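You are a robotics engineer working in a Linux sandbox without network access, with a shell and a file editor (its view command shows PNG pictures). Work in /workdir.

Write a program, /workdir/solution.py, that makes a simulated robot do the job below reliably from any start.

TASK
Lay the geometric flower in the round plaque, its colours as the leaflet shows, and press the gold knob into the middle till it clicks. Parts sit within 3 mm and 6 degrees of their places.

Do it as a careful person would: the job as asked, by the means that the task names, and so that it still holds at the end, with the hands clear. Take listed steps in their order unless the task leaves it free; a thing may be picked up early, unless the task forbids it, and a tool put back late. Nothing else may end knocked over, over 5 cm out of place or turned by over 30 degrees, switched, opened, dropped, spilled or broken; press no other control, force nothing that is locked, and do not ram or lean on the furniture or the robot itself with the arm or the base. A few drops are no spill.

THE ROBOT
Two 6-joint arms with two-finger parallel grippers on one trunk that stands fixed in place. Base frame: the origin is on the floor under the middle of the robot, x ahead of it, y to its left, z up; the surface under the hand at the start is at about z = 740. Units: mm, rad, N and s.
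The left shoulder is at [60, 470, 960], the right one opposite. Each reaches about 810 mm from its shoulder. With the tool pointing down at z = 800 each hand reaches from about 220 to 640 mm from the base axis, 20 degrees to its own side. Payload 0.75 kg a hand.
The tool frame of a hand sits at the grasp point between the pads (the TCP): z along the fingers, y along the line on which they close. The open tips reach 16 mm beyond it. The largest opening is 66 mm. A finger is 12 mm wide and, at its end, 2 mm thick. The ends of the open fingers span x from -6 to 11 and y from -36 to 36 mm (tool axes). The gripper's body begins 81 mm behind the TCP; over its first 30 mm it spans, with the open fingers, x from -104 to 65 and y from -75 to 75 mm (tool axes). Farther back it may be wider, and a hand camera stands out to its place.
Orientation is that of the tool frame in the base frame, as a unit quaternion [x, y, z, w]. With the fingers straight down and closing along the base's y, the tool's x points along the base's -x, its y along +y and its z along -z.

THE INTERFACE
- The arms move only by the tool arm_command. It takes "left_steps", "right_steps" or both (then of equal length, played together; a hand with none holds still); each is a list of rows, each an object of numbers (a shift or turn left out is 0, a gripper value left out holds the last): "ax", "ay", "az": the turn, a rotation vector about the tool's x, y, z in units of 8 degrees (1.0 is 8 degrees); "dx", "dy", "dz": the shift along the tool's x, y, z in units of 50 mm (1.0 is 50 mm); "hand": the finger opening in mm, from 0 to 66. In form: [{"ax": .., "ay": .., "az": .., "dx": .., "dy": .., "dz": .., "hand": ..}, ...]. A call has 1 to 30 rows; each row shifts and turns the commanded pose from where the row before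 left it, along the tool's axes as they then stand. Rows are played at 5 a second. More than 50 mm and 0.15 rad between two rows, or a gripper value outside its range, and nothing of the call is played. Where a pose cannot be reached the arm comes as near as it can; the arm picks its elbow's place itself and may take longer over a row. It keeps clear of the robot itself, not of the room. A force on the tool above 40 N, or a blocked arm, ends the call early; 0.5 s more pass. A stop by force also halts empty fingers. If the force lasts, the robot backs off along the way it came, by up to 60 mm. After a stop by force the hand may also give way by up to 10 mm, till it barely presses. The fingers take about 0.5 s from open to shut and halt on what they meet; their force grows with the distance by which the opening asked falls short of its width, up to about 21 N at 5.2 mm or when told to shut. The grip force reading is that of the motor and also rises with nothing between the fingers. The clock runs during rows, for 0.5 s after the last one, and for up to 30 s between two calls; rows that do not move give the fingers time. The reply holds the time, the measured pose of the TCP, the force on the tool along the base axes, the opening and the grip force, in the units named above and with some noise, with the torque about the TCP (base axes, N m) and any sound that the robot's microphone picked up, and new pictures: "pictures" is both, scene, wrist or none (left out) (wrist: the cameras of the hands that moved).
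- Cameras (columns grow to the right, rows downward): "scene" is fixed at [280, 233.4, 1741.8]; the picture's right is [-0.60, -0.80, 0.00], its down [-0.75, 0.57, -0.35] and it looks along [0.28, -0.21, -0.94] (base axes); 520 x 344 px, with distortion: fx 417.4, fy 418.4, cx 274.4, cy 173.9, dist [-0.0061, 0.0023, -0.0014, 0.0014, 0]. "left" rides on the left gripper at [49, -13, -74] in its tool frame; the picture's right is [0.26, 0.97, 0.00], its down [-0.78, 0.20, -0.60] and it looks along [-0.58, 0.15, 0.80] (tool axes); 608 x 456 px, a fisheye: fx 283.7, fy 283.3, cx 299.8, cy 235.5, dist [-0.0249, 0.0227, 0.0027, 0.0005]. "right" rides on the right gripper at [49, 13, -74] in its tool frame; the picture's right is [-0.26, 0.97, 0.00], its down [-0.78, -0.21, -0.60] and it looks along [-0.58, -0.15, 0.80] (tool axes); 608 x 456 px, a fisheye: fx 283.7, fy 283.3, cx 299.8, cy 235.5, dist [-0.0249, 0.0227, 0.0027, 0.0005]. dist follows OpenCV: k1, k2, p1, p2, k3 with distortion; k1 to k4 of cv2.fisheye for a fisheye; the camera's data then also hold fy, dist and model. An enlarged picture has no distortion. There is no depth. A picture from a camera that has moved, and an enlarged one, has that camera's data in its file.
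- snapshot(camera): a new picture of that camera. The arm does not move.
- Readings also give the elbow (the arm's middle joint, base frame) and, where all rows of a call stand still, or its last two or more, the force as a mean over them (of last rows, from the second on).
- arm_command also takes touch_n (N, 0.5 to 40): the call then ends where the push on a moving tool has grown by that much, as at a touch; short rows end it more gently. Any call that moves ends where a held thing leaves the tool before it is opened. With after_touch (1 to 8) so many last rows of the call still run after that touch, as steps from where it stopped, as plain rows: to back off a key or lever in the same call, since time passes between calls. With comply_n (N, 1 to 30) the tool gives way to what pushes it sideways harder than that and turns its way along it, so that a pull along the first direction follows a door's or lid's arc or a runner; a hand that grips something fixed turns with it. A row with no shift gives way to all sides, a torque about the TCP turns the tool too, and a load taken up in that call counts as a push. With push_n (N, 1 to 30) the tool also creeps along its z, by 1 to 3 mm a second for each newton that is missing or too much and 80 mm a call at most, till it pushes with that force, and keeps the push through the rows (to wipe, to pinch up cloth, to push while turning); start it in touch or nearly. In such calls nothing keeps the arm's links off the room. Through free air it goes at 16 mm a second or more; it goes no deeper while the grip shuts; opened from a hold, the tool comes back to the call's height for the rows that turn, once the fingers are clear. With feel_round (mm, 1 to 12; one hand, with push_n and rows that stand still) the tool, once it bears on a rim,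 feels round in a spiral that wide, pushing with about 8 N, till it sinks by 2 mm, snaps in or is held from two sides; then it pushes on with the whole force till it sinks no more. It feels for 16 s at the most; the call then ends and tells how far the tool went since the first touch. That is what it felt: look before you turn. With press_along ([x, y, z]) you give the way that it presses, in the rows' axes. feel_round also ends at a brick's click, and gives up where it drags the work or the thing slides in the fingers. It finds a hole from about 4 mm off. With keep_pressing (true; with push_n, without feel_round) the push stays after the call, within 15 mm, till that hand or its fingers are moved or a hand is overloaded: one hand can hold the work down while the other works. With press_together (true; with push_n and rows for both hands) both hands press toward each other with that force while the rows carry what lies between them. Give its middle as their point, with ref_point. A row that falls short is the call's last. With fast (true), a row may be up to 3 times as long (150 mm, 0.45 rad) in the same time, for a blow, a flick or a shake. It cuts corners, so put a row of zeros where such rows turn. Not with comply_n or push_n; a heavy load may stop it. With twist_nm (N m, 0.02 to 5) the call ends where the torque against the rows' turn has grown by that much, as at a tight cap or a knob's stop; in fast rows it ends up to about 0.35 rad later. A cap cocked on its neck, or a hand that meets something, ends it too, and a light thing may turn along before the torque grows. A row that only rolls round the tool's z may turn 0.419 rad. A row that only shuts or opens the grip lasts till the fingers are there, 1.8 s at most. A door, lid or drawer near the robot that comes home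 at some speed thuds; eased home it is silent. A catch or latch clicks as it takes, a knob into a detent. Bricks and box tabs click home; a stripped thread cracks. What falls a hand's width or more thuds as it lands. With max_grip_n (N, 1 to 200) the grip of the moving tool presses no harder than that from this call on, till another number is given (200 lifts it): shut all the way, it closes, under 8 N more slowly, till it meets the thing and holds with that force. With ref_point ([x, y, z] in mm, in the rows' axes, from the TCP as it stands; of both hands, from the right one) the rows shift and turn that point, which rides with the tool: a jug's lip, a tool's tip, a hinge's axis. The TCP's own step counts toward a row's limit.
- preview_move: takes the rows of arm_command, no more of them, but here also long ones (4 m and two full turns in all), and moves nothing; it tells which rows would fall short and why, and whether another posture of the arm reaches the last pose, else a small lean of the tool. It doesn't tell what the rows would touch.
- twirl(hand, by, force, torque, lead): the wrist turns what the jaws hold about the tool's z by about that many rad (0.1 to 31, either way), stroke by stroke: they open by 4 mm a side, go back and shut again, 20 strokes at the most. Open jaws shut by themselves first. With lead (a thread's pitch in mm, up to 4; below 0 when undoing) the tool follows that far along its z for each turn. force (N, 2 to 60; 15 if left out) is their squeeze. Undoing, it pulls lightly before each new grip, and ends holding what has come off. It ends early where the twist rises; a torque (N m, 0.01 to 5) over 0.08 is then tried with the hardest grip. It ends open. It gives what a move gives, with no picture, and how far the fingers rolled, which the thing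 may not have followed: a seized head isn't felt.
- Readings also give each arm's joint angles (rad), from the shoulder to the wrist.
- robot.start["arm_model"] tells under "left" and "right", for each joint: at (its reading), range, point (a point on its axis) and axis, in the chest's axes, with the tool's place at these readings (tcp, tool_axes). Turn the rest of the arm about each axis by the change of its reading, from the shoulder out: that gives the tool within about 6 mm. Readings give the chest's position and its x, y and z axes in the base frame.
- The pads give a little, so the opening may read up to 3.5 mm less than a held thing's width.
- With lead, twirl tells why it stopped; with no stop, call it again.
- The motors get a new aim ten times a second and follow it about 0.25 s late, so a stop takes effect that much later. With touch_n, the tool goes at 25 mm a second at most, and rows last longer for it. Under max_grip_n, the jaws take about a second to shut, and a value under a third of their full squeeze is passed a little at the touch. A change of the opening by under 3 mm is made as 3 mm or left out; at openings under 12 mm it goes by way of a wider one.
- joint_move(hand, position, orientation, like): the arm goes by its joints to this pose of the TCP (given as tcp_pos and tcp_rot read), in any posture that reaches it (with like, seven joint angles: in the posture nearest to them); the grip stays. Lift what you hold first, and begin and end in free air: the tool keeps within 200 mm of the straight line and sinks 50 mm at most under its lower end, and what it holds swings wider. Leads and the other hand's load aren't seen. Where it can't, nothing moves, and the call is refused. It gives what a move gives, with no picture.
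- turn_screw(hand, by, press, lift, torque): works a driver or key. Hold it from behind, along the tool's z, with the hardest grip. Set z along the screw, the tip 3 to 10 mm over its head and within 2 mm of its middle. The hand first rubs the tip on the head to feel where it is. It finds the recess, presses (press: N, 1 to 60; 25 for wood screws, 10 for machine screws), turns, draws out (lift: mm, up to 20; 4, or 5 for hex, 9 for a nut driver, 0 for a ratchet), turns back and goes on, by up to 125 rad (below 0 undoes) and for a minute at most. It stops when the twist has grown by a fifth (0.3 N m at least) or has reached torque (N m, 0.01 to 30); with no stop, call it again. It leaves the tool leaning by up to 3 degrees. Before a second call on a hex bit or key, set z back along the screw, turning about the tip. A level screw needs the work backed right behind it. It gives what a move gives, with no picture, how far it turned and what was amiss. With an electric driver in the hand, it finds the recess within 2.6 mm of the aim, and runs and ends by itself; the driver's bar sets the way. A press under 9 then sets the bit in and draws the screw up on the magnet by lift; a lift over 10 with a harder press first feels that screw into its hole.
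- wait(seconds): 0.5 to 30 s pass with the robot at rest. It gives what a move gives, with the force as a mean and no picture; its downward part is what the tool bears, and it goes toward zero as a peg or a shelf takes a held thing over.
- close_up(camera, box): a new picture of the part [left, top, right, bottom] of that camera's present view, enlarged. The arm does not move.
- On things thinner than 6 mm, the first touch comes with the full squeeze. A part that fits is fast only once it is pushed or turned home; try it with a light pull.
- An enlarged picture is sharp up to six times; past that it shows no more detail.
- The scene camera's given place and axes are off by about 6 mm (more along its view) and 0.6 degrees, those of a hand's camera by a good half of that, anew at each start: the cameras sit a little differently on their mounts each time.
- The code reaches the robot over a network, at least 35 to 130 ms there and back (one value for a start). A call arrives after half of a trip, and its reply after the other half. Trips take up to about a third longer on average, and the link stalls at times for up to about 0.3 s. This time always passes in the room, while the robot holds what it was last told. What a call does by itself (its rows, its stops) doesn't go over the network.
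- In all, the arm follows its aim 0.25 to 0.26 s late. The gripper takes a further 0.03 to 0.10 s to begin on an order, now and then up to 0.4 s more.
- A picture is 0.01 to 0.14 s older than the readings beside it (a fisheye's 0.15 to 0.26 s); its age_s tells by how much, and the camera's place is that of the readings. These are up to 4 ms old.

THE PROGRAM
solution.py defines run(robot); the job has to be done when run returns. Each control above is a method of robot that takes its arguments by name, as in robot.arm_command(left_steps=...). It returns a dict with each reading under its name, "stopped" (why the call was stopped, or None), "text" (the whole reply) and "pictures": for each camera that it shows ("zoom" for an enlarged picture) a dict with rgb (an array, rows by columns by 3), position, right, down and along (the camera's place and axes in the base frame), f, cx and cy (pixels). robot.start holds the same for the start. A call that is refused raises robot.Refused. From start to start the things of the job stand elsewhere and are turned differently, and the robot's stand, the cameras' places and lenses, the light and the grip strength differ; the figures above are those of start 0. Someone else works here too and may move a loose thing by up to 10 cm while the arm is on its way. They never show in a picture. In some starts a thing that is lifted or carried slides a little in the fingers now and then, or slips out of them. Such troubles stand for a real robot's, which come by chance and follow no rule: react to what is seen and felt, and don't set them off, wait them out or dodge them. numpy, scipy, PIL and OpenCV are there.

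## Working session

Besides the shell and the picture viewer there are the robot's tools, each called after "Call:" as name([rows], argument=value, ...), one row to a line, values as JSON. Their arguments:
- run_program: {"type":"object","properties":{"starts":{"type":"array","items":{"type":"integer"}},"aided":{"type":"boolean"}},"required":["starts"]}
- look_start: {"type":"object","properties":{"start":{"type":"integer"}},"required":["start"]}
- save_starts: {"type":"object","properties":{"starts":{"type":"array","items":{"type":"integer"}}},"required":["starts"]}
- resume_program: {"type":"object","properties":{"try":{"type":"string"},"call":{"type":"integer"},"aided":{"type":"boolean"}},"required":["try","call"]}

Start 0 reads:
time_s: 0.0
left_tcp_pos: [333.1, 114.6, 1007.8]
left_tcp_rot: [0.002, 1.0, 0.005, -0.006]
left_contact_force: [-0.1, 0.0, -0.2]
left_wrist_torque: [-0.01, 0.02, 0.01]
left_width: 66.0
left_grip_force: 0.0
left_joint angles: [0.915, 0.325, 0.0, 1.307, 0.003, 1.527, 0.909]
left_elbow: [153.1, 349.9, 1224.9]
right_tcp_pos: [261.3, -123.3, 1077.6]
right_tcp_rot: [-0.002, 1.0, -0.006, -0.003]
right_contact_force: [-0.2, -0.1, 0.3]
right_wrist_torque: [-0.02, 0.0, 0.0]
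right_width: 66.0
right_grip_force: 0.0
right_joint angles: [1.045, 0.155, 0.0, 1.316, 0.0, 1.686, 1.04]
right_elbow: [112.8, -378.9, 1247.0]
chest position: [-0.1, -0.1, 960.1]
chest axes: [[1.0, 0.0, 0.0], [0.0, 1.0, 0.0], [0.0, 0.0, 1.0]]
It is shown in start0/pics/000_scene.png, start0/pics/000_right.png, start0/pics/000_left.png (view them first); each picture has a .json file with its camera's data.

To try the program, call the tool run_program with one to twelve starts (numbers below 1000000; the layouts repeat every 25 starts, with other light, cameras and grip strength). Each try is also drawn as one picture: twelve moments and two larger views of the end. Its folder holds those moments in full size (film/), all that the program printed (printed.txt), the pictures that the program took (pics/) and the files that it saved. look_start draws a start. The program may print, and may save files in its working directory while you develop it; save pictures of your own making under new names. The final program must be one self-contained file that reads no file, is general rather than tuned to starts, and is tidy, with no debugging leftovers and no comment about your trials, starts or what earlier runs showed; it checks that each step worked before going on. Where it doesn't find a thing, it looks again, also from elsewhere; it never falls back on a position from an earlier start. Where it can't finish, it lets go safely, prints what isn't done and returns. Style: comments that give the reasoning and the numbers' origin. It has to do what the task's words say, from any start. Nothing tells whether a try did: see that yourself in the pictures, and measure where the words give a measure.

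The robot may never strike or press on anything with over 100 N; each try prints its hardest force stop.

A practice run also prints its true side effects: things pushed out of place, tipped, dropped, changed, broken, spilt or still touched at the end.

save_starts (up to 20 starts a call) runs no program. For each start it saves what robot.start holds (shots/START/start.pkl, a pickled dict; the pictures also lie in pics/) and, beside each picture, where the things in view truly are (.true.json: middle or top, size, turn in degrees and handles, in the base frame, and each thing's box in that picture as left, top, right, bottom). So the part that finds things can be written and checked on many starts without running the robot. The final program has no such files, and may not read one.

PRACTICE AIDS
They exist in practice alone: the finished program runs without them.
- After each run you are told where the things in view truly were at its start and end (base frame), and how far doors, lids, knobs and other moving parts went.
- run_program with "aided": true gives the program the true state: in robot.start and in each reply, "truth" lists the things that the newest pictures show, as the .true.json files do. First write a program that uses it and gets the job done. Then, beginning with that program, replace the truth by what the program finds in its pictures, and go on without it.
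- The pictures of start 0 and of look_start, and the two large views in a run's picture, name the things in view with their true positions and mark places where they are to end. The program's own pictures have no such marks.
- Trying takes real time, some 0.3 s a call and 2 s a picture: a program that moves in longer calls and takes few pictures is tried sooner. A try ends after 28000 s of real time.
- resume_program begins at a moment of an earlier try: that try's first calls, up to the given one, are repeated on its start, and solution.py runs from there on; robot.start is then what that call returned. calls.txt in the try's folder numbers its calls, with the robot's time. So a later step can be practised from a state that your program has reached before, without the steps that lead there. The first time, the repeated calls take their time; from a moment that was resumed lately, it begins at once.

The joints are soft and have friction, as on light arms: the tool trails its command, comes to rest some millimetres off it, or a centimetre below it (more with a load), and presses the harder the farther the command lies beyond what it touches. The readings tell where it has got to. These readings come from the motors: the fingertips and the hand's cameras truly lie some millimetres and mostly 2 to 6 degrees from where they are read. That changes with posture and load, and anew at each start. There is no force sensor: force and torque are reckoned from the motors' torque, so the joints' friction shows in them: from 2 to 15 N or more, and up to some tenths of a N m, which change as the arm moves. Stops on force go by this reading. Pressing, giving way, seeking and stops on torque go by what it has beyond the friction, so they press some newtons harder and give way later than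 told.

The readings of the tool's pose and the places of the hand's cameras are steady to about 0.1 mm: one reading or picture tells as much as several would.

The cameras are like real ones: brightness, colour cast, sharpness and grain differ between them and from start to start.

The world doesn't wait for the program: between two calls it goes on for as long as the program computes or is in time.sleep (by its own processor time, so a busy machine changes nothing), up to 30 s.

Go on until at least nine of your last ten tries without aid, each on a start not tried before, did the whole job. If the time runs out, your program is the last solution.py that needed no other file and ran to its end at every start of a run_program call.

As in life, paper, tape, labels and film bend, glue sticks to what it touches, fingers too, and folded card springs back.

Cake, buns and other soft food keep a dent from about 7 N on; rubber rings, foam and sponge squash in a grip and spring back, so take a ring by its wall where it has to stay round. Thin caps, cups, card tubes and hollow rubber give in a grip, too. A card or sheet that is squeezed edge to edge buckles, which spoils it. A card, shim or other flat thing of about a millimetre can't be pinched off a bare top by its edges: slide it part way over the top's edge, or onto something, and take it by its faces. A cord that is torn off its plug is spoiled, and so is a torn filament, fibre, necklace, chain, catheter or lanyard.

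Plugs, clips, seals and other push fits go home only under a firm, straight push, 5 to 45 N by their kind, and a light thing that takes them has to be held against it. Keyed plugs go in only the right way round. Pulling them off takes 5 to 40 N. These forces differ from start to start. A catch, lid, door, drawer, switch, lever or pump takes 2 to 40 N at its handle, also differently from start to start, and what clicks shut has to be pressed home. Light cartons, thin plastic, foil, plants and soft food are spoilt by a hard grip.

```bash
cd /workdir; ls -laR . | head -50; cat start0/pics/*.json; nproc; free -g; python3 -V
```

```text
.:
total 16
drwxr-xr-x  4 agent agent 4096 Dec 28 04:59 .
drwxr-xr-x 22 root  root  4096 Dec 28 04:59 ..
drwxr-xr-x  2 agent agent 4096 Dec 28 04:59 pics
drwxr-xr-x  3 agent agent 4096 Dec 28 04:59 start0

./pics:
total 8
drwxr-xr-x 2 agent agent 4096 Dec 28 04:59 .
drwxr-xr-x 4 agent agent 4096 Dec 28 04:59 ..

./start0:
total 12
drwxr-xr-x 3 agent agent 4096 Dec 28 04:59 .
drwxr-xr-x 4 agent agent 4096 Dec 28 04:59 ..
drwxr-xr-x 2 agent agent 4096 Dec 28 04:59 pics

./start0/pics:
total 988
drwxr-xr-x 2 agent agent   4096 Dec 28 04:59 .
drwxr-xr-x 3 agent agent   4096 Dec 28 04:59 ..
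-rw-r--r-- 1 agent agent    272 Jan  1  1970 000_left.json
-rw-r--r-- 1 agent agent 361781 Jan  1  1970 000_left.png
-rw-r--r-- 1 agent agent    275 Jan  1  1970 000_right.json
-rw-r--r-- 1 agent agent 387657 Jan  1  1970 000_right.png
-rw-r--r-- 1 agent agent    276 Jan  1  1970 000_scene.json
-rw-r--r-- 1 agent agent 236470 Jan  1  1970 000_scene.png
{"position": [285.3, 101.3, 1082.4], "right": [-0.2524, 0.9675, 0.0139], "down": [0.7828, 0.1957, 0.5908], "along": [0.5689, 0.1599, -0.8068], "f": 283.7, "cx": 299.8, "cy": 235.5, "fy": 283.3, "dist": [-0.0249, 0.0227, 0.0027, 0.0005], "model": "fisheye", "age_s": 0.175}{"position": [212.9, -109.4, 1151.8], "right": [0.2524, 0.9675, -0.0128], "down": [0.7798, -0.1956, 0.5947], "along": [0.5729, -0.1601, -0.8038], "f": 283.7, "cx": 299.8, "cy": 235.5, "fy": 283.3, "dist": [-0.0249, 0.0227, 0.0027, 0.0005], "model": "fisheye", "age_s": 0.212}{"position": [280.0, 233.4, 1741.8], "right": [-0.6035, -0.7974, 0.0], "down": [-0.7482, 0.5663, -0.3457], "along": [0.2756, -0.2086, -0.9384], "f": 417.4, "cx": 274.4, "cy": 173.9, "fy": 418.4, "dist": [-0.0061, 0.0023, -0.0014, 0.0014, 0], "model": "radial", "age_s": 0.109}2
               total        used        free      shared  buff/cache   available
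Mem:               3           0           3           0           0           3
Swap:              0           0           0
Python 3.13.15
```

View /workdir/start0/pics/000_scene.png

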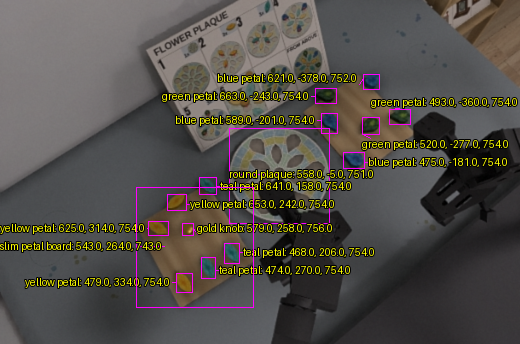

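View /workdir/start0/pics/000_left.png

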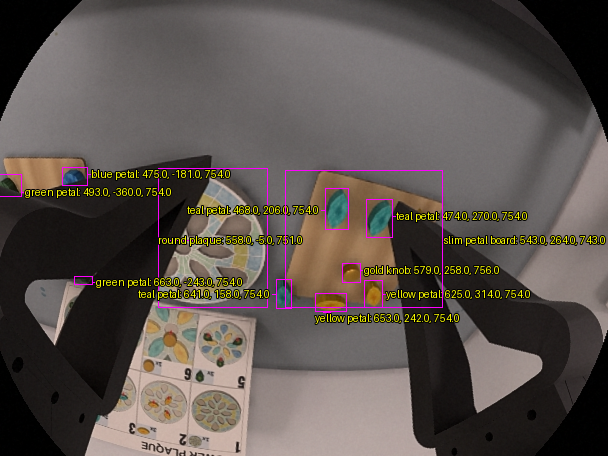

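View /workdir/start0/pics/000_right.png

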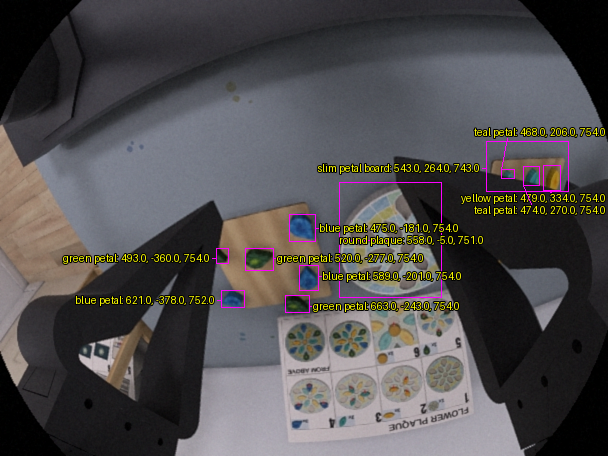

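Call:
save_starts(starts=[0,1,2,3,4,5,6,7,8,9,10,11,12,13,14,15,16,17,18,19])

```text
shots/0: start.pkl, pics/000_scene.true.json, pics/000_right.true.json, pics/000_left.true.json
shots/1: start.pkl, pics/000_scene.true.json, pics/000_right.true.json, pics/000_left.true.json
shots/2: start.pkl, pics/000_scene.true.json, pics/000_right.true.json, pics/000_left.true.json
shots/3: start.pkl, pics/000_scene.true.json, pics/000_right.true.json, pics/000_left.true.json
shots/4: start.pkl, pics/000_scene.true.json, pics/000_right.true.json, pics/000_left.true.json
shots/5: start.pkl, pics/000_scene.true.json, pics/000_right.true.json, pics/000_left.true.json
shots/6: start.pkl, pics/000_scene.true.json, pics/000_right.true.json, pics/000_left.true.json
shots/7: start.pkl, pics/000_scene.true.json, pics/000_right.true.json, pics/000_left.true.json
shots/8: start.pkl, pics/000_scene.true.json, pics/000_right.true.json, pics/000_left.true.json
shots/9: start.pkl, pics/000_scene.true.json, pics/000_right.true.json, pics/000_left.true.json
shots/10: start.pkl, pics/000_scene.true.json, pics/000_right.true.json, pics/000_left.true.json
shots/11: start.pkl, pics/000_scene.true.json, pics/000_right.true.json, pics/000_left.true.json
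shots/12: start.pkl, pics/000_scene.true.json, pics/000_right.true.json, pics/000_left.true.json
shots/13: start.pkl, pics/000_scene.true.json, pics/000_right.true.json, pics/000_left.true.json
shots/14: start.pkl, pics/000_scene.true.json, pics/000_right.true.json, pics/000_left.true.json
shots/15: start.pkl, pics/000_scene.true.json, pics/000_right.true.json, pics/000_left.true.json
shots/16: start.pkl, pics/000_scene.true.json, pics/000_right.true.json, pics/000_left.true.json
shots/17: start.pkl, pics/000_scene.true.json, pics/000_right.true.json, pics/000_left.true.json
shots/18: start.pkl, pics/000_scene.true.json, pics/000_right.true.json, pics/000_left.true.json
shots/19: start.pkl, pics/000_scene.true.json, pics/000_right.true.json, pics/000_left.true.json
```

Call:
look_start(start=1)

```text
time_s: 0.0
left_tcp_pos: [265.1, 638.8, 1047.2]
left_tcp_rot: [0.0, 1.0, -0.007, -0.008]
left_contact_force: [0.1, 0.1, -0.2]
left_wrist_torque: [0.0, 0.04, 0.03]
left_width: 66.0
left_grip_force: 0.0
left_joint angles: [-0.688, -0.293, 0.0, 1.922, 0.0, 1.534, -0.688]
left_elbow: [37.0, 451.0, 1264.1]
right_tcp_pos: [353.7, -222.3, 1065.2]
right_tcp_rot: [-0.001, 1.0, -0.004, -0.005]
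right_contact_force: [-1.2, 0.1, -0.1]
right_wrist_torque: [0.0, 0.02, 0.0]
right_width: 66.0
right_grip_force: 0.0
right_joint angles: [0.702, 0.094, 0.0, 1.438, 0.0, 1.625, 0.698]
right_elbow: [127.0, -413.7, 1253.0]
chest position: [-0.2, 0.2, 960.2]
chest axes: [[1.0, 0.0004, 0.0], [-0.0004, 1.0, 0.0], [0.0, 0.0, 1.0]]
pictures: runs/002_start1/pics/000_scene.png, runs/002_start1/pics/000_right.png, runs/002_start1/pics/000_left.png
```

```bash
cd /workdir; ls shots/0 shots/0/pics; cat shots/0/pics/000_scene.true.json; echo; python3 -c "
import pickle,pprint
s=pickle.load(open('shots/0/start.pkl','rb'))
for k,v in s.items():
    if k=='pictures':
        for c,p in v.items(): print(c,{a:(b if a!='rgb' else b.shape) for a,b in p.items()})
    else: print(k,v)
"; pip list 2>/dev/null
```

```text
shots/0:
pics
start.pkl

shots/0/pics:
000_left.json
000_left.png
000_left.true.json
000_right.json
000_right.png
000_right.true.json
000_scene.json
000_scene.png
000_scene.true.json
{"time_s": 0.0, "things": [{"name": "round plaque", "centre": [558.0, -5.0, 751.0], "size": [248.0, 248.0, 22.0], "yaw": -90.0, "tilt": 0, "foot_top_z": [740.0, 762.0], "box": [229, 128, 329, 223]}, {"name": "yellow petal", "centre": [479.0, 334.0, 754.0], "size": [56.0, 25.0, 17.0], "yaw": 2.0, "tilt": 0, "foot_top_z": [746.0, 763.0], "box": [176, 273, 192, 292]}, {"name": "teal petal", "centre": [474.0, 270.0, 754.0], "size": [56.0, 25.0, 17.0], "yaw": -10.0, "tilt": 0, "foot_top_z": [746.0, 763.0], "box": [201, 257, 215, 278]}, {"name": "yellow petal", "centre": [625.0, 314.0, 754.0], "size": [56.0, 25.0, 17.0], "yaw": -158.0, "tilt": 0, "foot_top_z": [746.0, 763.0], "box": [148, 221, 168, 235]}, {"name": "teal petal", "centre": [468.0, 206.0, 754.0], "size": [56.0, 25.0, 17.0], "yaw": -2.0, "tilt":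 0, "foot_top_z": [746.0, 763.0], "box": [224, 243, 239, 263]}, {"name": "yellow petal", "centre": [653.0, 242.0, 754.0], "size": [56.0, 25.0, 17.0], "yaw": 95.0, "tilt": 0, "foot_top_z": [746.0, 763.0], "box": [167, 194, 186, 210]}, {"name": "teal petal", "centre": [641.0, 158.0, 754.0], "size": [56.0, 25.0, 17.0], "yaw": -172.0, "tilt": 0, "foot_top_z": [746.0, 763.0], "box": [199, 177, 216, 194]}, {"name": "blue petal", "centre": [475.0, -181.0, 754.0], "size": [56.0, 36.0, 17.0], "yaw": -151.0, "tilt": 0, "foot_top_z": [746.0, 763.0], "box": [343, 152, 364, 168]}, {"name": "green petal", "centre": [520.0, -277.0, 754.0], "size": [56.0, 36.0, 17.0], "yaw": -88.0, "tilt": 0, "foot_top_z": [746.0, 763.0], "box": [362, 117, 379, 134]}, {"name": "blue petal", "centre": [589.0, -201.0, 754.0], "size": [56.0, 36.0, 17.0], "yaw": -8.0, "tilt": 0, "foot_top_z": [746.0, 763.0], "box": [321, 113, 337, 133]}, {"name": "green petal", "centre": [493.0, -360.0, 754.0], "size": [56.0, 36.0, 17.0], "yaw": -129.0, "tilt": 0, "foot_top_z": [746.0, 763.0], "box": [389, 109, 410, 124]}, {"name": "blue petal", "centre": [621.0, -378.0, 752.0], "size": [56.0, 36.0, 17.0], "yaw": 101.0, "tilt": 9, "foot_top_z": [739.0, 766.0], "box": [363, 74, 379, 89]}, {"name": "green petal", "centre": [663.0, -243.0, 754.0], "size": [56.0, 36.0, 17.0], "yaw": -127.0, "tilt": 0, "foot_top_z": [746.0, 763.0], "box": [315, 88, 336, 103]}, {"name": "gold knob", "centre": [579.0, 258.0, 756.0], "size": [28.0, 28.0, 21.0], "yaw": 131.0, "tilt": 0, "foot_top_z": [746.0, 767.0], "box": [182, 223, 193, 235]}, {"name": "slim petal board", "centre": [543.0, 264.0, 743.0], "size": [200.0, 230.0, 6.0], "yaw": -95.0, "tilt": 0, "foot_top_z": [740.0, 746.0], "box": [136, 187, 253, 307]}]}
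stopped None
text time_s: 0.0
left_tcp_pos: [333.1, 114.6, 1007.8]
left_tcp_rot: [0.002, 1.0, 0.005, -0.006]
left_contact_force: [-0.1, 0.0, -0.2]
left_wrist_torque: [-0.01, 0.02, 0.01]
left_width: 66.0
left_grip_force: 0.0
left_joint angles: [0.915, 0.325, 0.0, 1.307, 0.003, 1.527, 0.909]
left_elbow: [153.1, 349.9, 1224.9]
right_tcp_pos: [261.3, -123.3, 1077.6]
right_tcp_rot: [-0.002, 1.0, -0.006, -0.003]
right_contact_force: [-0.2, -0.1, 0.3]
right_wrist_torque: [-0.02, 0.0, 0.0]
right_width: 66.0
right_grip_force: 0.0
right_joint angles: [1.045, 0.155, 0.0, 1.316, 0.0, 1.686, 1.04]
right_elbow: [112.8, -378.9, 1247.0]
chest position: [-0.1, -0.1, 960.1]
chest axes: [[1.0, 0.0, 0.0], [0.0, 1.0, 0.0], [0.0, 0.0, 1.0]]
time_s 0.0
left_tcp_pos [333.1, 114.6, 1007.8]
left_tcp_rot [0.002, 1.0, 0.005, -0.006]
left_contact_force [-0.1, 0.0, -0.2]
left_wrist_torque [-0.01, 0.02, 0.01]
left_width 66.0
left_grip_force 0.0
left_joint angles [0.915, 0.325, 0.0, 1.307, 0.003, 1.527, 0.909]
left_elbow [153.1, 349.9, 1224.9]
right_tcp_pos [261.3, -123.3, 1077.6]
right_tcp_rot [-0.002, 1.0, -0.006, -0.003]
right_contact_force [-0.2, -0.1, 0.3]
right_wrist_torque [-0.02, 0.0, 0.0]
right_width 66.0
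right_grip_force 0.0
right_joint angles [1.045, 0.155, 0.0, 1.316, 0.0, 1.686, 1.04]
right_elbow [112.8, -378.9, 1247.0]
chest position [-0.1, -0.1, 960.1]
chest axes [[1.0, 0.0, 0.0], [0.0, 1.0, 0.0], [0.0, 0.0, 1.0]]
scene {'position': array([ 280. ,  233.4, 1741.8]), 'right': array([-0.6035, -0.7974,  0.    ]), 'down': array([-0.7482,  0.5663, -0.3457]), 'along': array([ 0.2756, -0.2086, -0.9384]), 'f': 417.4, 'cx': 274.4, 'cy': 173.9, 'fy': 418.4, 'dist': array([-0.0061,  0.0023, -0.0014,  0.0014,  0.    ]), 'model': 'radial', 'age_s': 0.109, 'rgb': (344, 520, 3)}
right {'position': array([ 212.9, -109.4, 1151.8]), 'right': array([ 0.2524,  0.9675, -0.0128]), 'down': array([ 0.7798, -0.1956,  0.5947]), 'along': array([ 0.5729, -0.1601, -0.8038]), 'f': 283.7, 'cx': 299.8, 'cy': 235.5, 'fy': 283.3, 'dist': array([-0.0249,  0.0227,  0.0027,  0.0005]), 'model': 'fisheye', 'age_s': 0.212, 'rgb': (456, 608, 3)}
left {'position': array([ 285.3,  101.3, 1082.4]), 'right': array([-0.2524,  0.9675,  0.0139]), 'down': array([0.7828, 0.1957, 0.5908]), 'along': array([ 0.5689,  0.1599, -0.8068]), 'f': 283.7, 'cx': 299.8, 'cy': 235.5, 'fy': 283.3, 'dist': array([-0.0249,  0.0227,  0.0027,  0.0005]), 'model': 'fisheye', 'age_s': 0.175, 'rgb': (456, 608, 3)}
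arm_model {'left': {'at': [0.91438, 0.32376, 0.0, 1.30708, 0.00314, 1.52716, 0.90932], 'range': [[-3.05433, 3.05433], [-1.81514, 1.22173], [0.0, 0.0], [0.03491, 3.10669], [-3.05433, 3.05433], [-1.8326, 2.19911], [-3.05433, 3.05433]], 'point': [[60.0, 470.0, -48.1], [60.0, 470.0, 0.0], [60.0, 470.0, 0.0], [152.7, 349.7, 265.5], [274.5, 191.5, 253.4], [335.5, 112.4, 247.4], [334.1, 113.6, 142.7]], 'axis': [[0.0, 0.0, -1.0], [0.7922, 0.6103, 0.0], [0.0, 0.0, 0.0], [0.7922, 0.6103, 0.0], [-0.6092, 0.7908, 0.0601], [0.7921, 0.6104, -0.0031], [0.0125, -0.0112, 0.9999]], 'slides': [False, False, False, False, False, False, False], 'tcp': [333.0, 114.7, 47.7], 'tool_axes': [[-0.9999, 0.004, 0.0118], [0.0042, 0.9999, 0.0111], [-0.0118, 0.0112, -0.9999]]}, 'right': {'at': [1.04475, 0.15481, 0.0, 1.3158, 0.00017, 1.68512, 1.04074], 'range': [[-3.05433, 3.05433], [-1.81514, 1.22173], [0.0, 0.0], [0.03491, 3.10669], [-3.05433, 3.05433], [-1.8326, 2.19911], [-3.05433, 3.05433]], 'point': [[60.0, -470.0, -48.0], [60.0, -470.0, 0.0], [60.0, -470.0, 0.0], [112.8, -379.1, 287.2], [212.7, -207.0, 307.2], [262.6, -121.0, 317.2], [261.9, -122.3, 212.5]], 'axis': [[0.0, 0.0, 1.0], [-0.8648, 0.5021, 0.0], [0.0, 0.0, 0.0], [-0.8648, 0.5021, 0.0], [0.4996, 0.8605, 0.1], [-0.8648, 0.5021, 0.0002], [-0.0073, -0.0122, -0.9999]], 'slides': [False, False, False, False, False, False, False], 'tcp': [261.3, -123.4, 117.5], 'tool_axes': [[-1.0, -0.0032, 0.0065], [-0.0033, 0.9999, -0.0121], [-0.0065, -0.0122, -0.9999]]}}
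```

View /workdir/runs/002_start1/pics/000_scene.png

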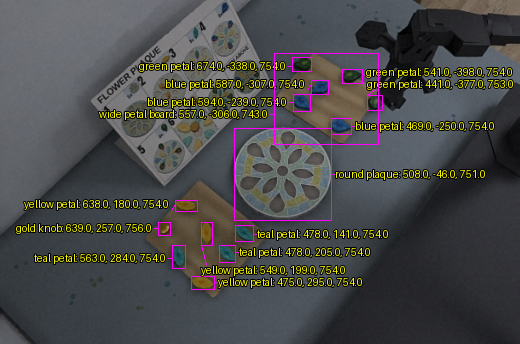

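```bash
cd /workdir; mkdir -p dev; cat > dev/sheet.py <<'E'
import pickle,numpy as np,cv2,json
from PIL import Image
ims=[]
for i in range(20):
    s=pickle.load(open(f'shots/{i}/start.pkl','rb'))
    im=s['pictures']['scene']['rgb'].copy()
    cv2.putText(im,str(i),(5,20),0,0.7,(255,255,0),2)
    ims.append(im)
    p=s['pictures']['scene']
    print(i,im.shape,p['position'],p['along'],p['f'],s['left_tcp_pos'],s['right_tcp_pos'], s['pictures']['left']['rgb'].shape,s['pictures']['left']['f'])
for k in range(0,20,9):
    g=ims[k:k+9]
    while len(g)<9:g.append(np.zeros_like(ims[0]))
    Image.fromarray(np.vstack([np.hstack(g[r*3:r*3+3]) for r in range(3)])).save(f'dev/sheet{k}.png')
E
python3 dev/sheet.py; for i in $(seq 0 19); do python3 -c "
import json
t=json.load(open('shots/$i/pics/000_scene.true.json'))['things']
print($i,len(t),[(a['name'],a['centre'],a['size'],a['yaw']) for a in t if 'petal' not in a['name'].split()[-1]], [(a['name'],a['tilt']) for a in t if a['tilt']])
"; done
```

```text
0 (344, 520, 3) [ 280.   233.4 1741.8] [ 0.2756 -0.2086 -0.9384] 417.4 [333.1, 114.6, 1007.8] [261.3, -123.3, 1077.6] (456, 608, 3) 283.7
1 (344, 520, 3) [ 214.5  345.2 1906.6] [ 0.2456 -0.2971 -0.9227] 482.2 [265.1, 638.8, 1047.2] [353.7, -222.3, 1065.2] (456, 608, 3) 283.7
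2 (344, 520, 3) [ 169.2  290.9 2132. ] [ 0.2346 -0.1657 -0.9579] 482.2 [305.9, 178.0, 1061.6] [280.1, -67.9, 1082.8] (456, 608, 3) 283.7
3 (344, 520, 3) [ 245.7 -722.8 1393.7] [ 0.325   0.7107 -0.6239] 375.7 [324.6, 138.8, 1018.4] [333.0, -114.5, 978.8] (456, 608, 3) 283.7
4 (344, 520, 3) [ 285.9 -117.1 1811.8] [ 0.2226  0.0949 -0.9703] 482.2 [274.9, 89.6, 1055.1] [318.3, -151.6, 1020.1] (456, 608, 3) 283.7
5 (344, 520, 3) [ 140.2  107.2 2095.9] [ 0.2767 -0.0806 -0.9576] 482.2 [317.1, 156.1, 1066.4] [315.0, -159.4, 1083.3] (456, 608, 3) 283.7
6 (344, 520, 3) [ 130.4   14.4 2086.1] [ 0.319  -0.0091 -0.9477] 482.2 [315.6, 159.4, 1047.4] [276.8, -82.2, 1069.8] (456, 608, 3) 283.7
7 (344, 520, 3) [ 320.   225.5 1761.7] [ 0.2391 -0.1498 -0.9594] 436.6 [329.7, 126.4, 1001.3] [323.0, -142.5, 1050.6] (456, 608, 3) 283.7
8 (344, 520, 3) [ 378.1 -663.6 1660. ] [ 0.177   0.5634 -0.807 ] 368.6 [261.5, 644.1, 1068.8] [330.0, -123.9, 989.4] (456, 608, 3) 283.7
9 (344, 520, 3) [ 155.8 -299.5 2094.4] [ 0.2567  0.2449 -0.935 ] 482.2 [384.3, 231.2, 982.6] [275.9, -84.6, 1069.8] (456, 608, 3) 283.7
10 (344, 520, 3) [ 161.5   34.2 2104.8] [ 0.2926  0.0205 -0.956 ] 482.2 [301.4, 185.5, 1084.8] [326.6, -132.5, 994.6] (456, 608, 3) 283.7
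11 (344, 520, 3) [ 236.3 -172.4 1758.7] [ 0.3079  0.1915 -0.932 ] 449.4 [406.0, 198.9, 978.1] [378.7, -173.8, 997.0] (456, 608, 3) 283.7
12 (344, 520, 3) [ 312.4  108.1 1759.3] [ 0.2081 -0.0657 -0.9759] 429.6 [326.6, 134.0, 1038.5] [339.2, -93.1, 991.4] (456, 608, 3) 283.7
13 (344, 520, 3) [ 234.9  128.  1791.5] [ 0.1904 -0.1778 -0.9655] 413.3 [338.3, 99.4, 1000.9] [374.5, -183.4, 996.7] (456, 608, 3) 283.7
14 (344, 520, 3) [ 282.4 -207.8 1750.9] [ 0.316   0.2273 -0.9211] 399.8 [363.4, 205.3, 1051.5] [389.4, -146.2, 976.8] (456, 608, 3) 283.7
15 (344, 520, 3) [ 124.6 -117.8 2083.6] [ 0.3129  0.0727 -0.947 ] 482.2 [332.0, 119.8, 1008.6] [367.8, -197.1, 994.7] (456, 608, 3) 283.7
16 (344, 520, 3) [ 246.3   69.6 1829.4] [ 0.2781 -0.0739 -0.9577] 482.2 [342.5, 84.2, 1023.3] [266.6, -110.0, 1062.5] (456, 608, 3) 283.7
17 (344, 520, 3) [ 313.4 -242.1 1706.6] [ 0.2726  0.3048 -0.9126] 375.6 [370.9, 254.5, 982.4] [344.6, -69.9, 990.1] (456, 608, 3) 283.7
18 (344, 520, 3) [ 232.7 -103.2 1770.7] [ 0.333   0.1884 -0.9239] 482.2 [411.1, 254.0, 1027.9] [280.6, -67.1, 1070.2] (456, 608, 3) 283.7
19 (344, 520, 3) [ 286.7 -239.4 1725.9] [ 0.2919  0.223  -0.9301] 411.4 [325.6, 136.5, 1015.2] [328.2, -128.7, 1053.0] (456, 608, 3) 283.7
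0 15 [('round plaque', [558.0, -5.0, 751.0], [248.0, 248.0, 22.0], -90.0), ('gold knob', [579.0, 258.0, 756.0], [28.0, 28.0, 21.0], 131.0), ('slim petal board', [543.0, 264.0, 743.0], [200.0, 230.0, 6.0], -95.0)] [('blue petal', 9)]
1 15 [('round plaque', [508.0, -46.0, 751.0], [248.0, 248.0, 22.0], -89.0), ('gold knob', [639.0, 257.0, 756.0], [28.0, 28.0, 21.0], -69.0), ('wide petal board', [557.0, -306.0, 743.0], [200.0, 230.0, 6.0], -87.0)] [('green petal', 19)]
2 16 [('round plaque', [523.0, 111.0, 751.0], [248.0, 248.0, 22.0], -92.0), ('gold knob', [648.0, 302.0, 756.0], [28.0, 28.0, 21.0], 126.0), ('slim petal board', [541.0, 376.0, 743.0], [200.0, 230.0, 6.0], -88.0), ('wide petal board', [553.0, -173.0, 743.0], [200.0, 230.0, 6.0], -89.0)] [('teal petal', 16), ('blue petal', 10), ('blue petal', 11)]
3 16 [('round plaque', [558.0, -5.0, 751.0], [248.0, 248.0, 22.0], -90.0), ('gold knob', [644.0, 362.0, 755.0], [28.0, 28.0, 21.0], -53.0), ('wide petal board', [548.0, -265.0, 743.0], [200.0, 230.0, 6.0], -90.0), ('slim petal board', [548.0, 255.0, 743.0], [200.0, 230.0, 6.0], -90.0)] [('blue petal', 13), ('green petal', 19), ('blue petal', 9), ('gold knob', 23)]
4 16 [('round plaque', [488.0, -53.0, 751.0], [248.0, 248.0, 22.0], 1.0), ('gold knob', [640.0, 108.0, 756.0], [28.0, 28.0, 21.0], 145.0), ('wide petal board', [548.0, -315.0, 743.0], [200.0, 230.0, 6.0], -90.0), ('slim petal board', [548.0, 205.0, 743.0], [200.0, 230.0, 6.0], -90.0)] [('yellow petal', 12), ('green petal', 16), ('blue petal', 14)]
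5 16 [('round plaque', [558.0, -55.0, 751.0], [248.0, 248.0, 22.0], -90.0), ('gold knob', [628.0, 240.0, 756.0], [28.0, 28.0, 21.0], 52.0), ('slim petal board', [552.0, 200.0, 743.0], [200.0, 230.0, 6.0], -87.0), ('wide petal board', [548.0, -315.0, 743.0], [200.0, 230.0, 6.0], -90.0)] [('yellow petal', 21), ('teal petal', 19)]
6 15 [('round plaque', [558.0, -5.0, 751.0], [248.0, 248.0, 22.0], -90.0), ('gold knob', [653.0, 270.0, 756.0], [28.0, 28.0, 21.0], 68.0), ('slim petal board', [540.0, 258.0, 743.0], [200.0, 230.0, 6.0], -88.0)] [('green petal', 11)]
7 16 [('round plaque', [558.0, -5.0, 751.0], [248.0, 248.0, 22.0], -90.0), ('gold knob', [599.0, 201.0, 756.0], [28.0, 28.0, 21.0], 10.0), ('slim petal board', [548.0, 255.0, 743.0], [200.0, 230.0, 6.0], -90.0), ('wide petal board', [548.0, -265.0, 743.0], [200.0, 230.0, 6.0], -90.0)] [('yellow petal', 21), ('green petal', 14), ('blue petal', 14)]
8 15 [('round plaque', [583.0, -59.0, 751.0], [248.0, 248.0, 22.0], 96.0), ('gold knob', [681.0, 290.0, 756.0], [28.0, 28.0, 21.0], 43.0), ('wide petal board', [598.0, -315.0, 743.0], [200.0, 230.0, 6.0], -90.0)] [('blue petal', 13), ('green petal', 14), ('blue petal', 13)]
9 16 [('round plaque', [558.0, 45.0, 751.0], [248.0, 248.0, 22.0], -90.0), ('gold knob', [627.0, 416.0, 754.0], [28.0, 28.0, 21.0], 67.0), ('slim petal board', [546.0, 304.0, 743.0], [200.0, 230.0, 6.0], -87.0), ('wide petal board', [548.0, -215.0, 743.0], [200.0, 230.0, 6.0], -90.0)] [('blue petal', 9), ('blue petal', 9), ('gold knob', 20)]
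10 16 [('round plaque', [558.0, 45.0, 751.0], [248.0, 248.0, 22.0], -93.0), ('gold knob', [629.0, 314.0, 756.0], [28.0, 28.0, 21.0], 175.0), ('wide petal board', [548.0, -215.0, 743.0], [200.0, 230.0, 6.0], -90.0), ('slim petal board', [548.0, 301.0, 743.0], [200.0, 230.0, 6.0], -88.0)] [('green petal', 15), ('blue petal', 13)]
11 16 [('round plaque', [561.0, -17.0, 751.0], [248.0, 248.0, 22.0], -92.0), ('gold knob', [645.0, 205.0, 756.0], [28.0, 28.0, 21.0], -97.0), ('slim petal board', [548.0, 255.0, 743.0], [200.0, 230.0, 6.0], -90.0), ('wide petal board', [549.0, -266.0, 743.0], [200.0, 230.0, 6.0], -91.0)] [('green petal', 13), ('blue petal', 12), ('green petal', 11)]
12 16 [('round plaque', [558.0, 8.0, 751.0], [248.0, 248.0, 22.0], -86.0), ('gold knob', [657.0, 338.0, 756.0], [28.0, 28.0, 21.0], 126.0), ('wide petal board', [560.0, -279.0, 743.0], [200.0, 230.0, 6.0], -83.0), ('slim petal board', [549.0, 263.0, 743.0], [200.0, 230.0, 6.0], -86.0)] [('blue petal', 16)]
13 16 [('round plaque', [516.0, -12.0, 751.0], [248.0, 248.0, 22.0], -94.0), ('gold knob', [651.0, 169.0, 756.0], [28.0, 28.0, 21.0], 65.0), ('wide petal board', [548.0, -265.0, 743.0], [200.0, 230.0, 6.0], -90.0), ('slim petal board', [548.0, 255.0, 743.0], [200.0, 230.0, 6.0], -90.0)] []
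14 16 [('round plaque', [547.0, 45.0, 751.0], [248.0, 248.0, 22.0], -90.0), ('gold knob', [673.0, 274.0, 754.0], [28.0, 28.0, 21.0], 165.0), ('wide petal board', [552.0, -221.0, 743.0], [200.0, 230.0, 6.0], -83.0), ('slim petal board', [548.0, 305.0, 743.0], [200.0, 230.0, 6.0], -90.0)] [('teal petal', 14), ('gold knob', 17)]
15 16 [('round plaque', [540.0, 0.0, 751.0], [248.0, 248.0, 22.0], 175.0), ('gold knob', [632.0, 201.0, 756.0], [28.0, 28.0, 21.0], 34.0), ('wide petal board', [542.0, -267.0, 743.0], [200.0, 230.0, 6.0], -90.0), ('slim petal board', [548.0, 255.0, 743.0], [200.0, 230.0, 6.0], -90.0)] [('blue petal', 15), ('blue petal', 13)]
16 15 [('round plaque', [543.0, -48.0, 751.0], [248.0, 248.0, 22.0], -88.0), ('gold knob', [659.0, 213.0, 756.0], [28.0, 28.0, 21.0], 108.0), ('slim petal board', [548.0, 205.0, 743.0], [200.0, 230.0, 6.0], -90.0)] [('yellow petal', 25), ('green petal', 10), ('green petal', 10), ('green petal', 15)]
17 16 [('round plaque', [554.0, 42.0, 751.0], [248.0, 248.0, 22.0], -84.0), ('gold knob', [572.0, 352.0, 756.0], [28.0, 28.0, 21.0], 158.0), ('slim petal board', [548.0, 305.0, 743.0], [200.0, 230.0, 6.0], -90.0), ('wide petal board', [548.0, -215.0, 743.0], [200.0, 230.0, 6.0], -90.0)] [('green petal', 16)]
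18 15 [('round plaque', [552.0, 43.0, 751.0], [248.0, 248.0, 22.0], -90.0), ('gold knob', [548.0, 250.0, 756.0], [28.0, 28.0, 21.0], -89.0), ('slim petal board', [543.0, 301.0, 743.0], [200.0, 230.0, 6.0], -86.0)] [('blue petal', 13)]
19 16 [('round plaque', [558.0, -5.0, 751.0], [248.0, 248.0, 22.0], -90.0), ('gold knob', [615.0, 151.0, 754.0], [28.0, 28.0, 21.0], 20.0), ('slim petal board', [548.0, 252.0, 743.0], [200.0, 230.0, 6.0], -82.0), ('wide petal board', [546.0, -266.0, 743.0], [200.0, 230.0, 6.0], -88.0)] [('blue petal', 15), ('gold knob', 18)]
```

View /workdir/dev/sheet0.png

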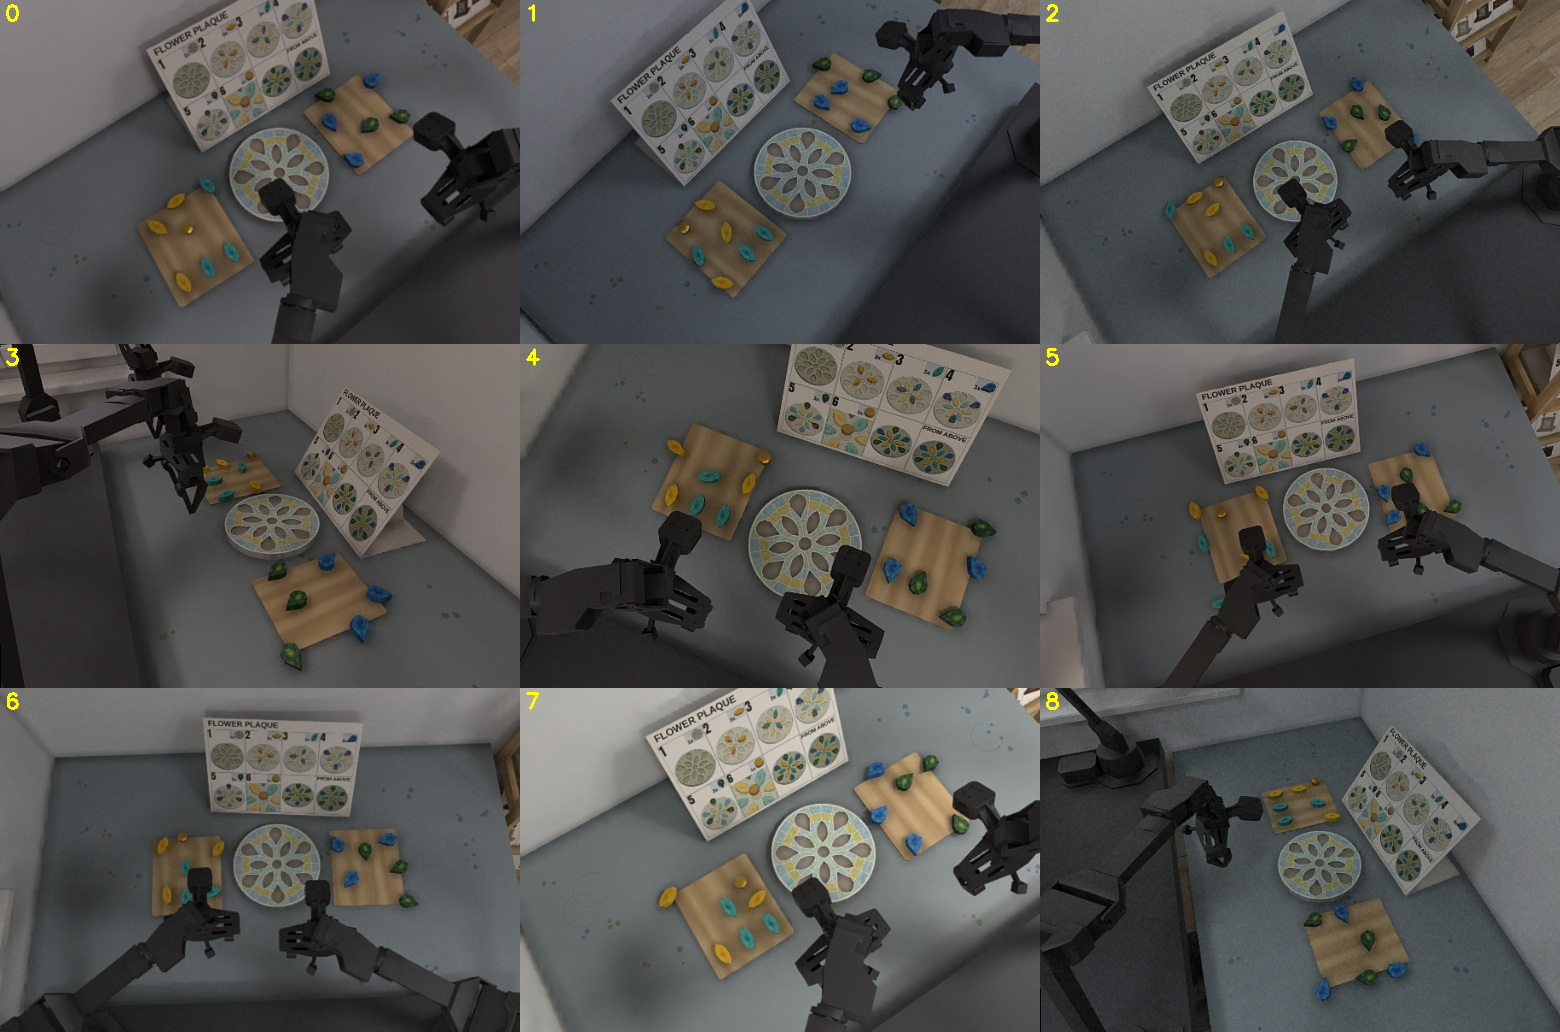

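```bash
cd /workdir; cat > solution.py <<'E'
import numpy as np, pickle
def run(robot):
    out=[]
    # start 1
    for box in ([85,0,275,190],[100,80,190,170],[160,40,250,130],[190,0,280,90],[130,100,220,190],[200,45,280,125],[228,120,338,226],[255,145,310,200],[140,175,270,300],[270,45,390,150],[150,195,210,245],[285,70,345,125]):
        r=robot.close_up(camera="scene",box=box)
        out.append(r)
        print(r['text'])
        print({k:(v if k!='rgb' else v.shape) for k,v in r['pictures']['zoom'].items()})
    pickle.dump(out,open('out.pkl','wb'))
E
```

```text
(no output)
```

Call:
run_program(starts=[1], aided=true)

```text
start 1: the program ran to its end; ended at 1 s after 12 calls; force stops 0; side effects: none; picture: runs/003_start1/film.png
truly, at the start (base frame, mm): round plaque middle [508.0, -46.0, 751.0], turned -89.0 degrees; yellow petal middle [475.0, 295.0, 754.0], turned -152.0 degrees; teal petal middle [478.0, 205.0, 754.0], turned -5.0 degrees; yellow petal middle [638.0, 180.0, 754.0], turned -151.0 degrees; teal petal middle [478.0, 141.0, 754.0], turned 3.0 degrees; yellow petal middle [549.0, 199.0, 754.0], turned -42.0 degrees; teal petal middle [563.0, 284.0, 754.0], turned 147.0 degrees; blue petal middle [469.0, -250.0, 754.0], turned 26.0 degrees; green petal middle [441.0, -377.0, 753.0], turned 85.0 degrees; blue petal middle [594.0, -239.0, 754.0], turned -5.0 degrees; green petal middle [541.0, -398.0, 754.0], turned 44.0 degrees; blue petal middle [587.0, -307.0, 754.0], turned -108.0 degrees; green petal middle [674.0, -338.0, 754.0], turned -133.0 degrees; gold knob middle [639.0, 257.0, 756.0], turned -69.0 degrees; wide petal board middle [557.0, -306.0, 743.0], turned -87.0 degrees
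truly, at the end (base frame, mm): round plaque middle [508.0, -46.0, 751.0], turned -89.0 degrees; yellow petal middle [475.0, 295.0, 754.0], turned -152.0 degrees; teal petal middle [478.0, 205.0, 754.0], turned -5.0 degrees; yellow petal middle [638.0, 180.0, 754.0], turned -151.0 degrees; teal petal middle [478.0, 141.0, 754.0], turned 3.0 degrees; yellow petal middle [549.0, 199.0, 754.0], turned -42.0 degrees; teal petal middle [563.0, 284.0, 754.0], turned 147.0 degrees; blue petal middle [469.0, -250.0, 754.0], turned 26.0 degrees; green petal middle [441.0, -377.0, 753.0], turned 85.0 degrees; blue petal middle [594.0, -239.0, 754.0], turned -5.0 degrees; green petal middle [541.0, -398.0, 754.0], turned 44.0 degrees; blue petal middle [587.0, -307.0, 754.0], turned -108.0 degrees; green petal middle [674.0, -338.0, 754.0], turned -133.0 degrees; gold knob middle [639.0, 257.0, 756.0], turned -69.0 degrees; wide petal board middle [557.0, -306.0, 743.0], turned -87.0 degrees
, 'f': 1860.8, 'cx': 412.3, 'cy': 669.2, 'age_s': 0.029, 'rgb': (347, 520, 3)}
3.86 times; it has an f, cx and cy of its own
{'position': array([ 214.5,  345.2, 1906.6]), 'right': array([-0.7707, -0.6372,  0.    ]), 'down': array([-0.5879,  0.7112, -0.3855]), 'along': array([ 0.2456, -0.2971, -0.9227]), 'f': 1860.8, 'cx': 644.1, 'cy': 284.4, 'age_s': 0.028, 'rgb': (347, 520, 3)}
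4.35 times; it has an f, cx and cy of its own
{'position': array([ 214.5,  345.2, 1906.6]), 'right': array([-0.7707, -0.6372,  0.    ]), 'down': array([-0.5879,  0.7112, -0.3855]), 'along': array([ 0.2456, -0.2971, -0.9227]), 'f': 2095.6, 'cx': 409.5, 'cy': 558.7, 'age_s': 0.038, 'rgb': (347, 520, 3)}
3.28 times; it has an f, cx and cy of its own
{'position': array([ 214.5,  345.2, 1906.6]), 'right': array([-0.7707, -0.6372,  0.    ]), 'down': array([-0.5879,  0.7112, -0.3855]), 'along': array([ 0.2456, -0.2971, -0.9227]), 'f': 1580.1, 'cx': 231.8, 'cy': 176.0, 'age_s': 0.038, 'rgb': (347, 520, 3)}
6.32 times; it has an f, cx and cy of its own
{'position': array([ 214.5,  345.2, 1906.6]), 'right': array([-0.7707, -0.6372,  0.    ]), 'down': array([-0.5879,  0.7112, -0.3855]), 'along': array([ 0.2456, -0.2971, -0.9227]), 'f': 3047.2, 'cx': 208.7, 'cy': 182.1, 'age_s': 0.045, 'rgb': (347, 520, 3)}
2.77 times; it has an f, cx and cy of its own
{'position': array([ 214.5,  345.2, 1906.6]), 'right': array([-0.7707, -0.6372,  0.    ]), 'down': array([-0.5879,  0.7112, -0.3855]), 'along': array([ 0.2456, -0.2971, -0.9227]), 'f': 1336.5, 'cx': 452.9, 'cy': -3.1, 'age_s': 0.021, 'rgb': (347, 520, 3)}
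3.31 times; it has an f, cx and cy of its own
{'position': array([ 214.5,  345.2, 1906.6]), 'right': array([-0.7707, -0.6372,  0.    ]), 'down': array([-0.5879,  0.7112, -0.3855]), 'along': array([ 0.2456, -0.2971, -0.9227]), 'f': 1596.8, 'cx': 76.0, 'cy': 425.4, 'age_s': 0.037, 'rgb': (347, 520, 3)}
6.93 times; it has an f, cx and cy of its own
{'position': array([ 214.5,  345.2, 1906.6]), 'right': array([-0.7707, -0.6372,  0.    ]), 'down': array([-0.5879,  0.7112, -0.3855]), 'along': array([ 0.2456, -0.2971, -0.9227]), 'f': 3343.6, 'cx': 915.4, 'cy': -146.2, 'age_s': 0.037, 'rgb': (347, 520, 3)}
6.32 times; it has an f, cx and cy of its own
{'position': array([ 214.5,  345.2, 1906.6]), 'right': array([-0.7707, -0.6372,  0.    ]), 'down': array([-0.5879,  0.7112, -0.3855]), 'along': array([ 0.2456, -0.2971, -0.9227]), 'f': 3047.2, 'cx': 3.5, 'cy': 654.4, 'age_s': 0.037, 'rgb': (347, 520, 3)}
```

```bash
cd /workdir; ls runs/003_start1 runs/003_start1/*/ ; cat runs/003_start1/calls.txt | head; python3 -c "
import pickle,numpy as np
from PIL import Image
o=pickle.load(open('runs/003_start1/out.pkl','rb'))
ims=[r['pictures']['zoom']['rgb'] for r in o]
Image.fromarray(np.vstack([np.hstack(ims[r*3:r*3+3]) for r in range(4)])).save('dev/z.png')
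print(o[0].keys())
"
```

```text
runs/003_start1:
calls.txt
film
film.png
out.pkl
pics
printed.txt
solution.py

runs/003_start1/film/:
00_0s.png
01_0s.png
02_0s.png
03_0s.png
04_0s.png
05_0s.png
06_1s.png
07_1s.png
08_1s.png
09_1s.png
10_1s.png
11_1s.png

runs/003_start1/pics/:
000_left.json
000_left.png
000_right.json
000_right.png
000_scene.json
000_scene.png
001_zoom.json
001_zoom.png
002_zoom.json
002_zoom.png
003_zoom.json
003_zoom.png
004_zoom.json
004_zoom.png
005_zoom.json
005_zoom.png
006_zoom.json
006_zoom.png
007_zoom.json
007_zoom.png
008_zoom.json
008_zoom.png
009_zoom.json
009_zoom.png
010_zoom.json
010_zoom.png
011_zoom.json
011_zoom.png
012_zoom.json
012_zoom.png
1 0.1 s close_up
2 0.2 s close_up
3 0.3 s close_up
4 0.4 s close_up
5 0.5 s close_up
6 0.6 s close_up
7 0.7 s close_up
8 0.9 s close_up
9 1.0 s close_up
10 1.1 s close_up
dict_keys(['stopped', 'text', '1.83 times; it has an f, cx and cy of its own', 'truth', 'pictures'])
```

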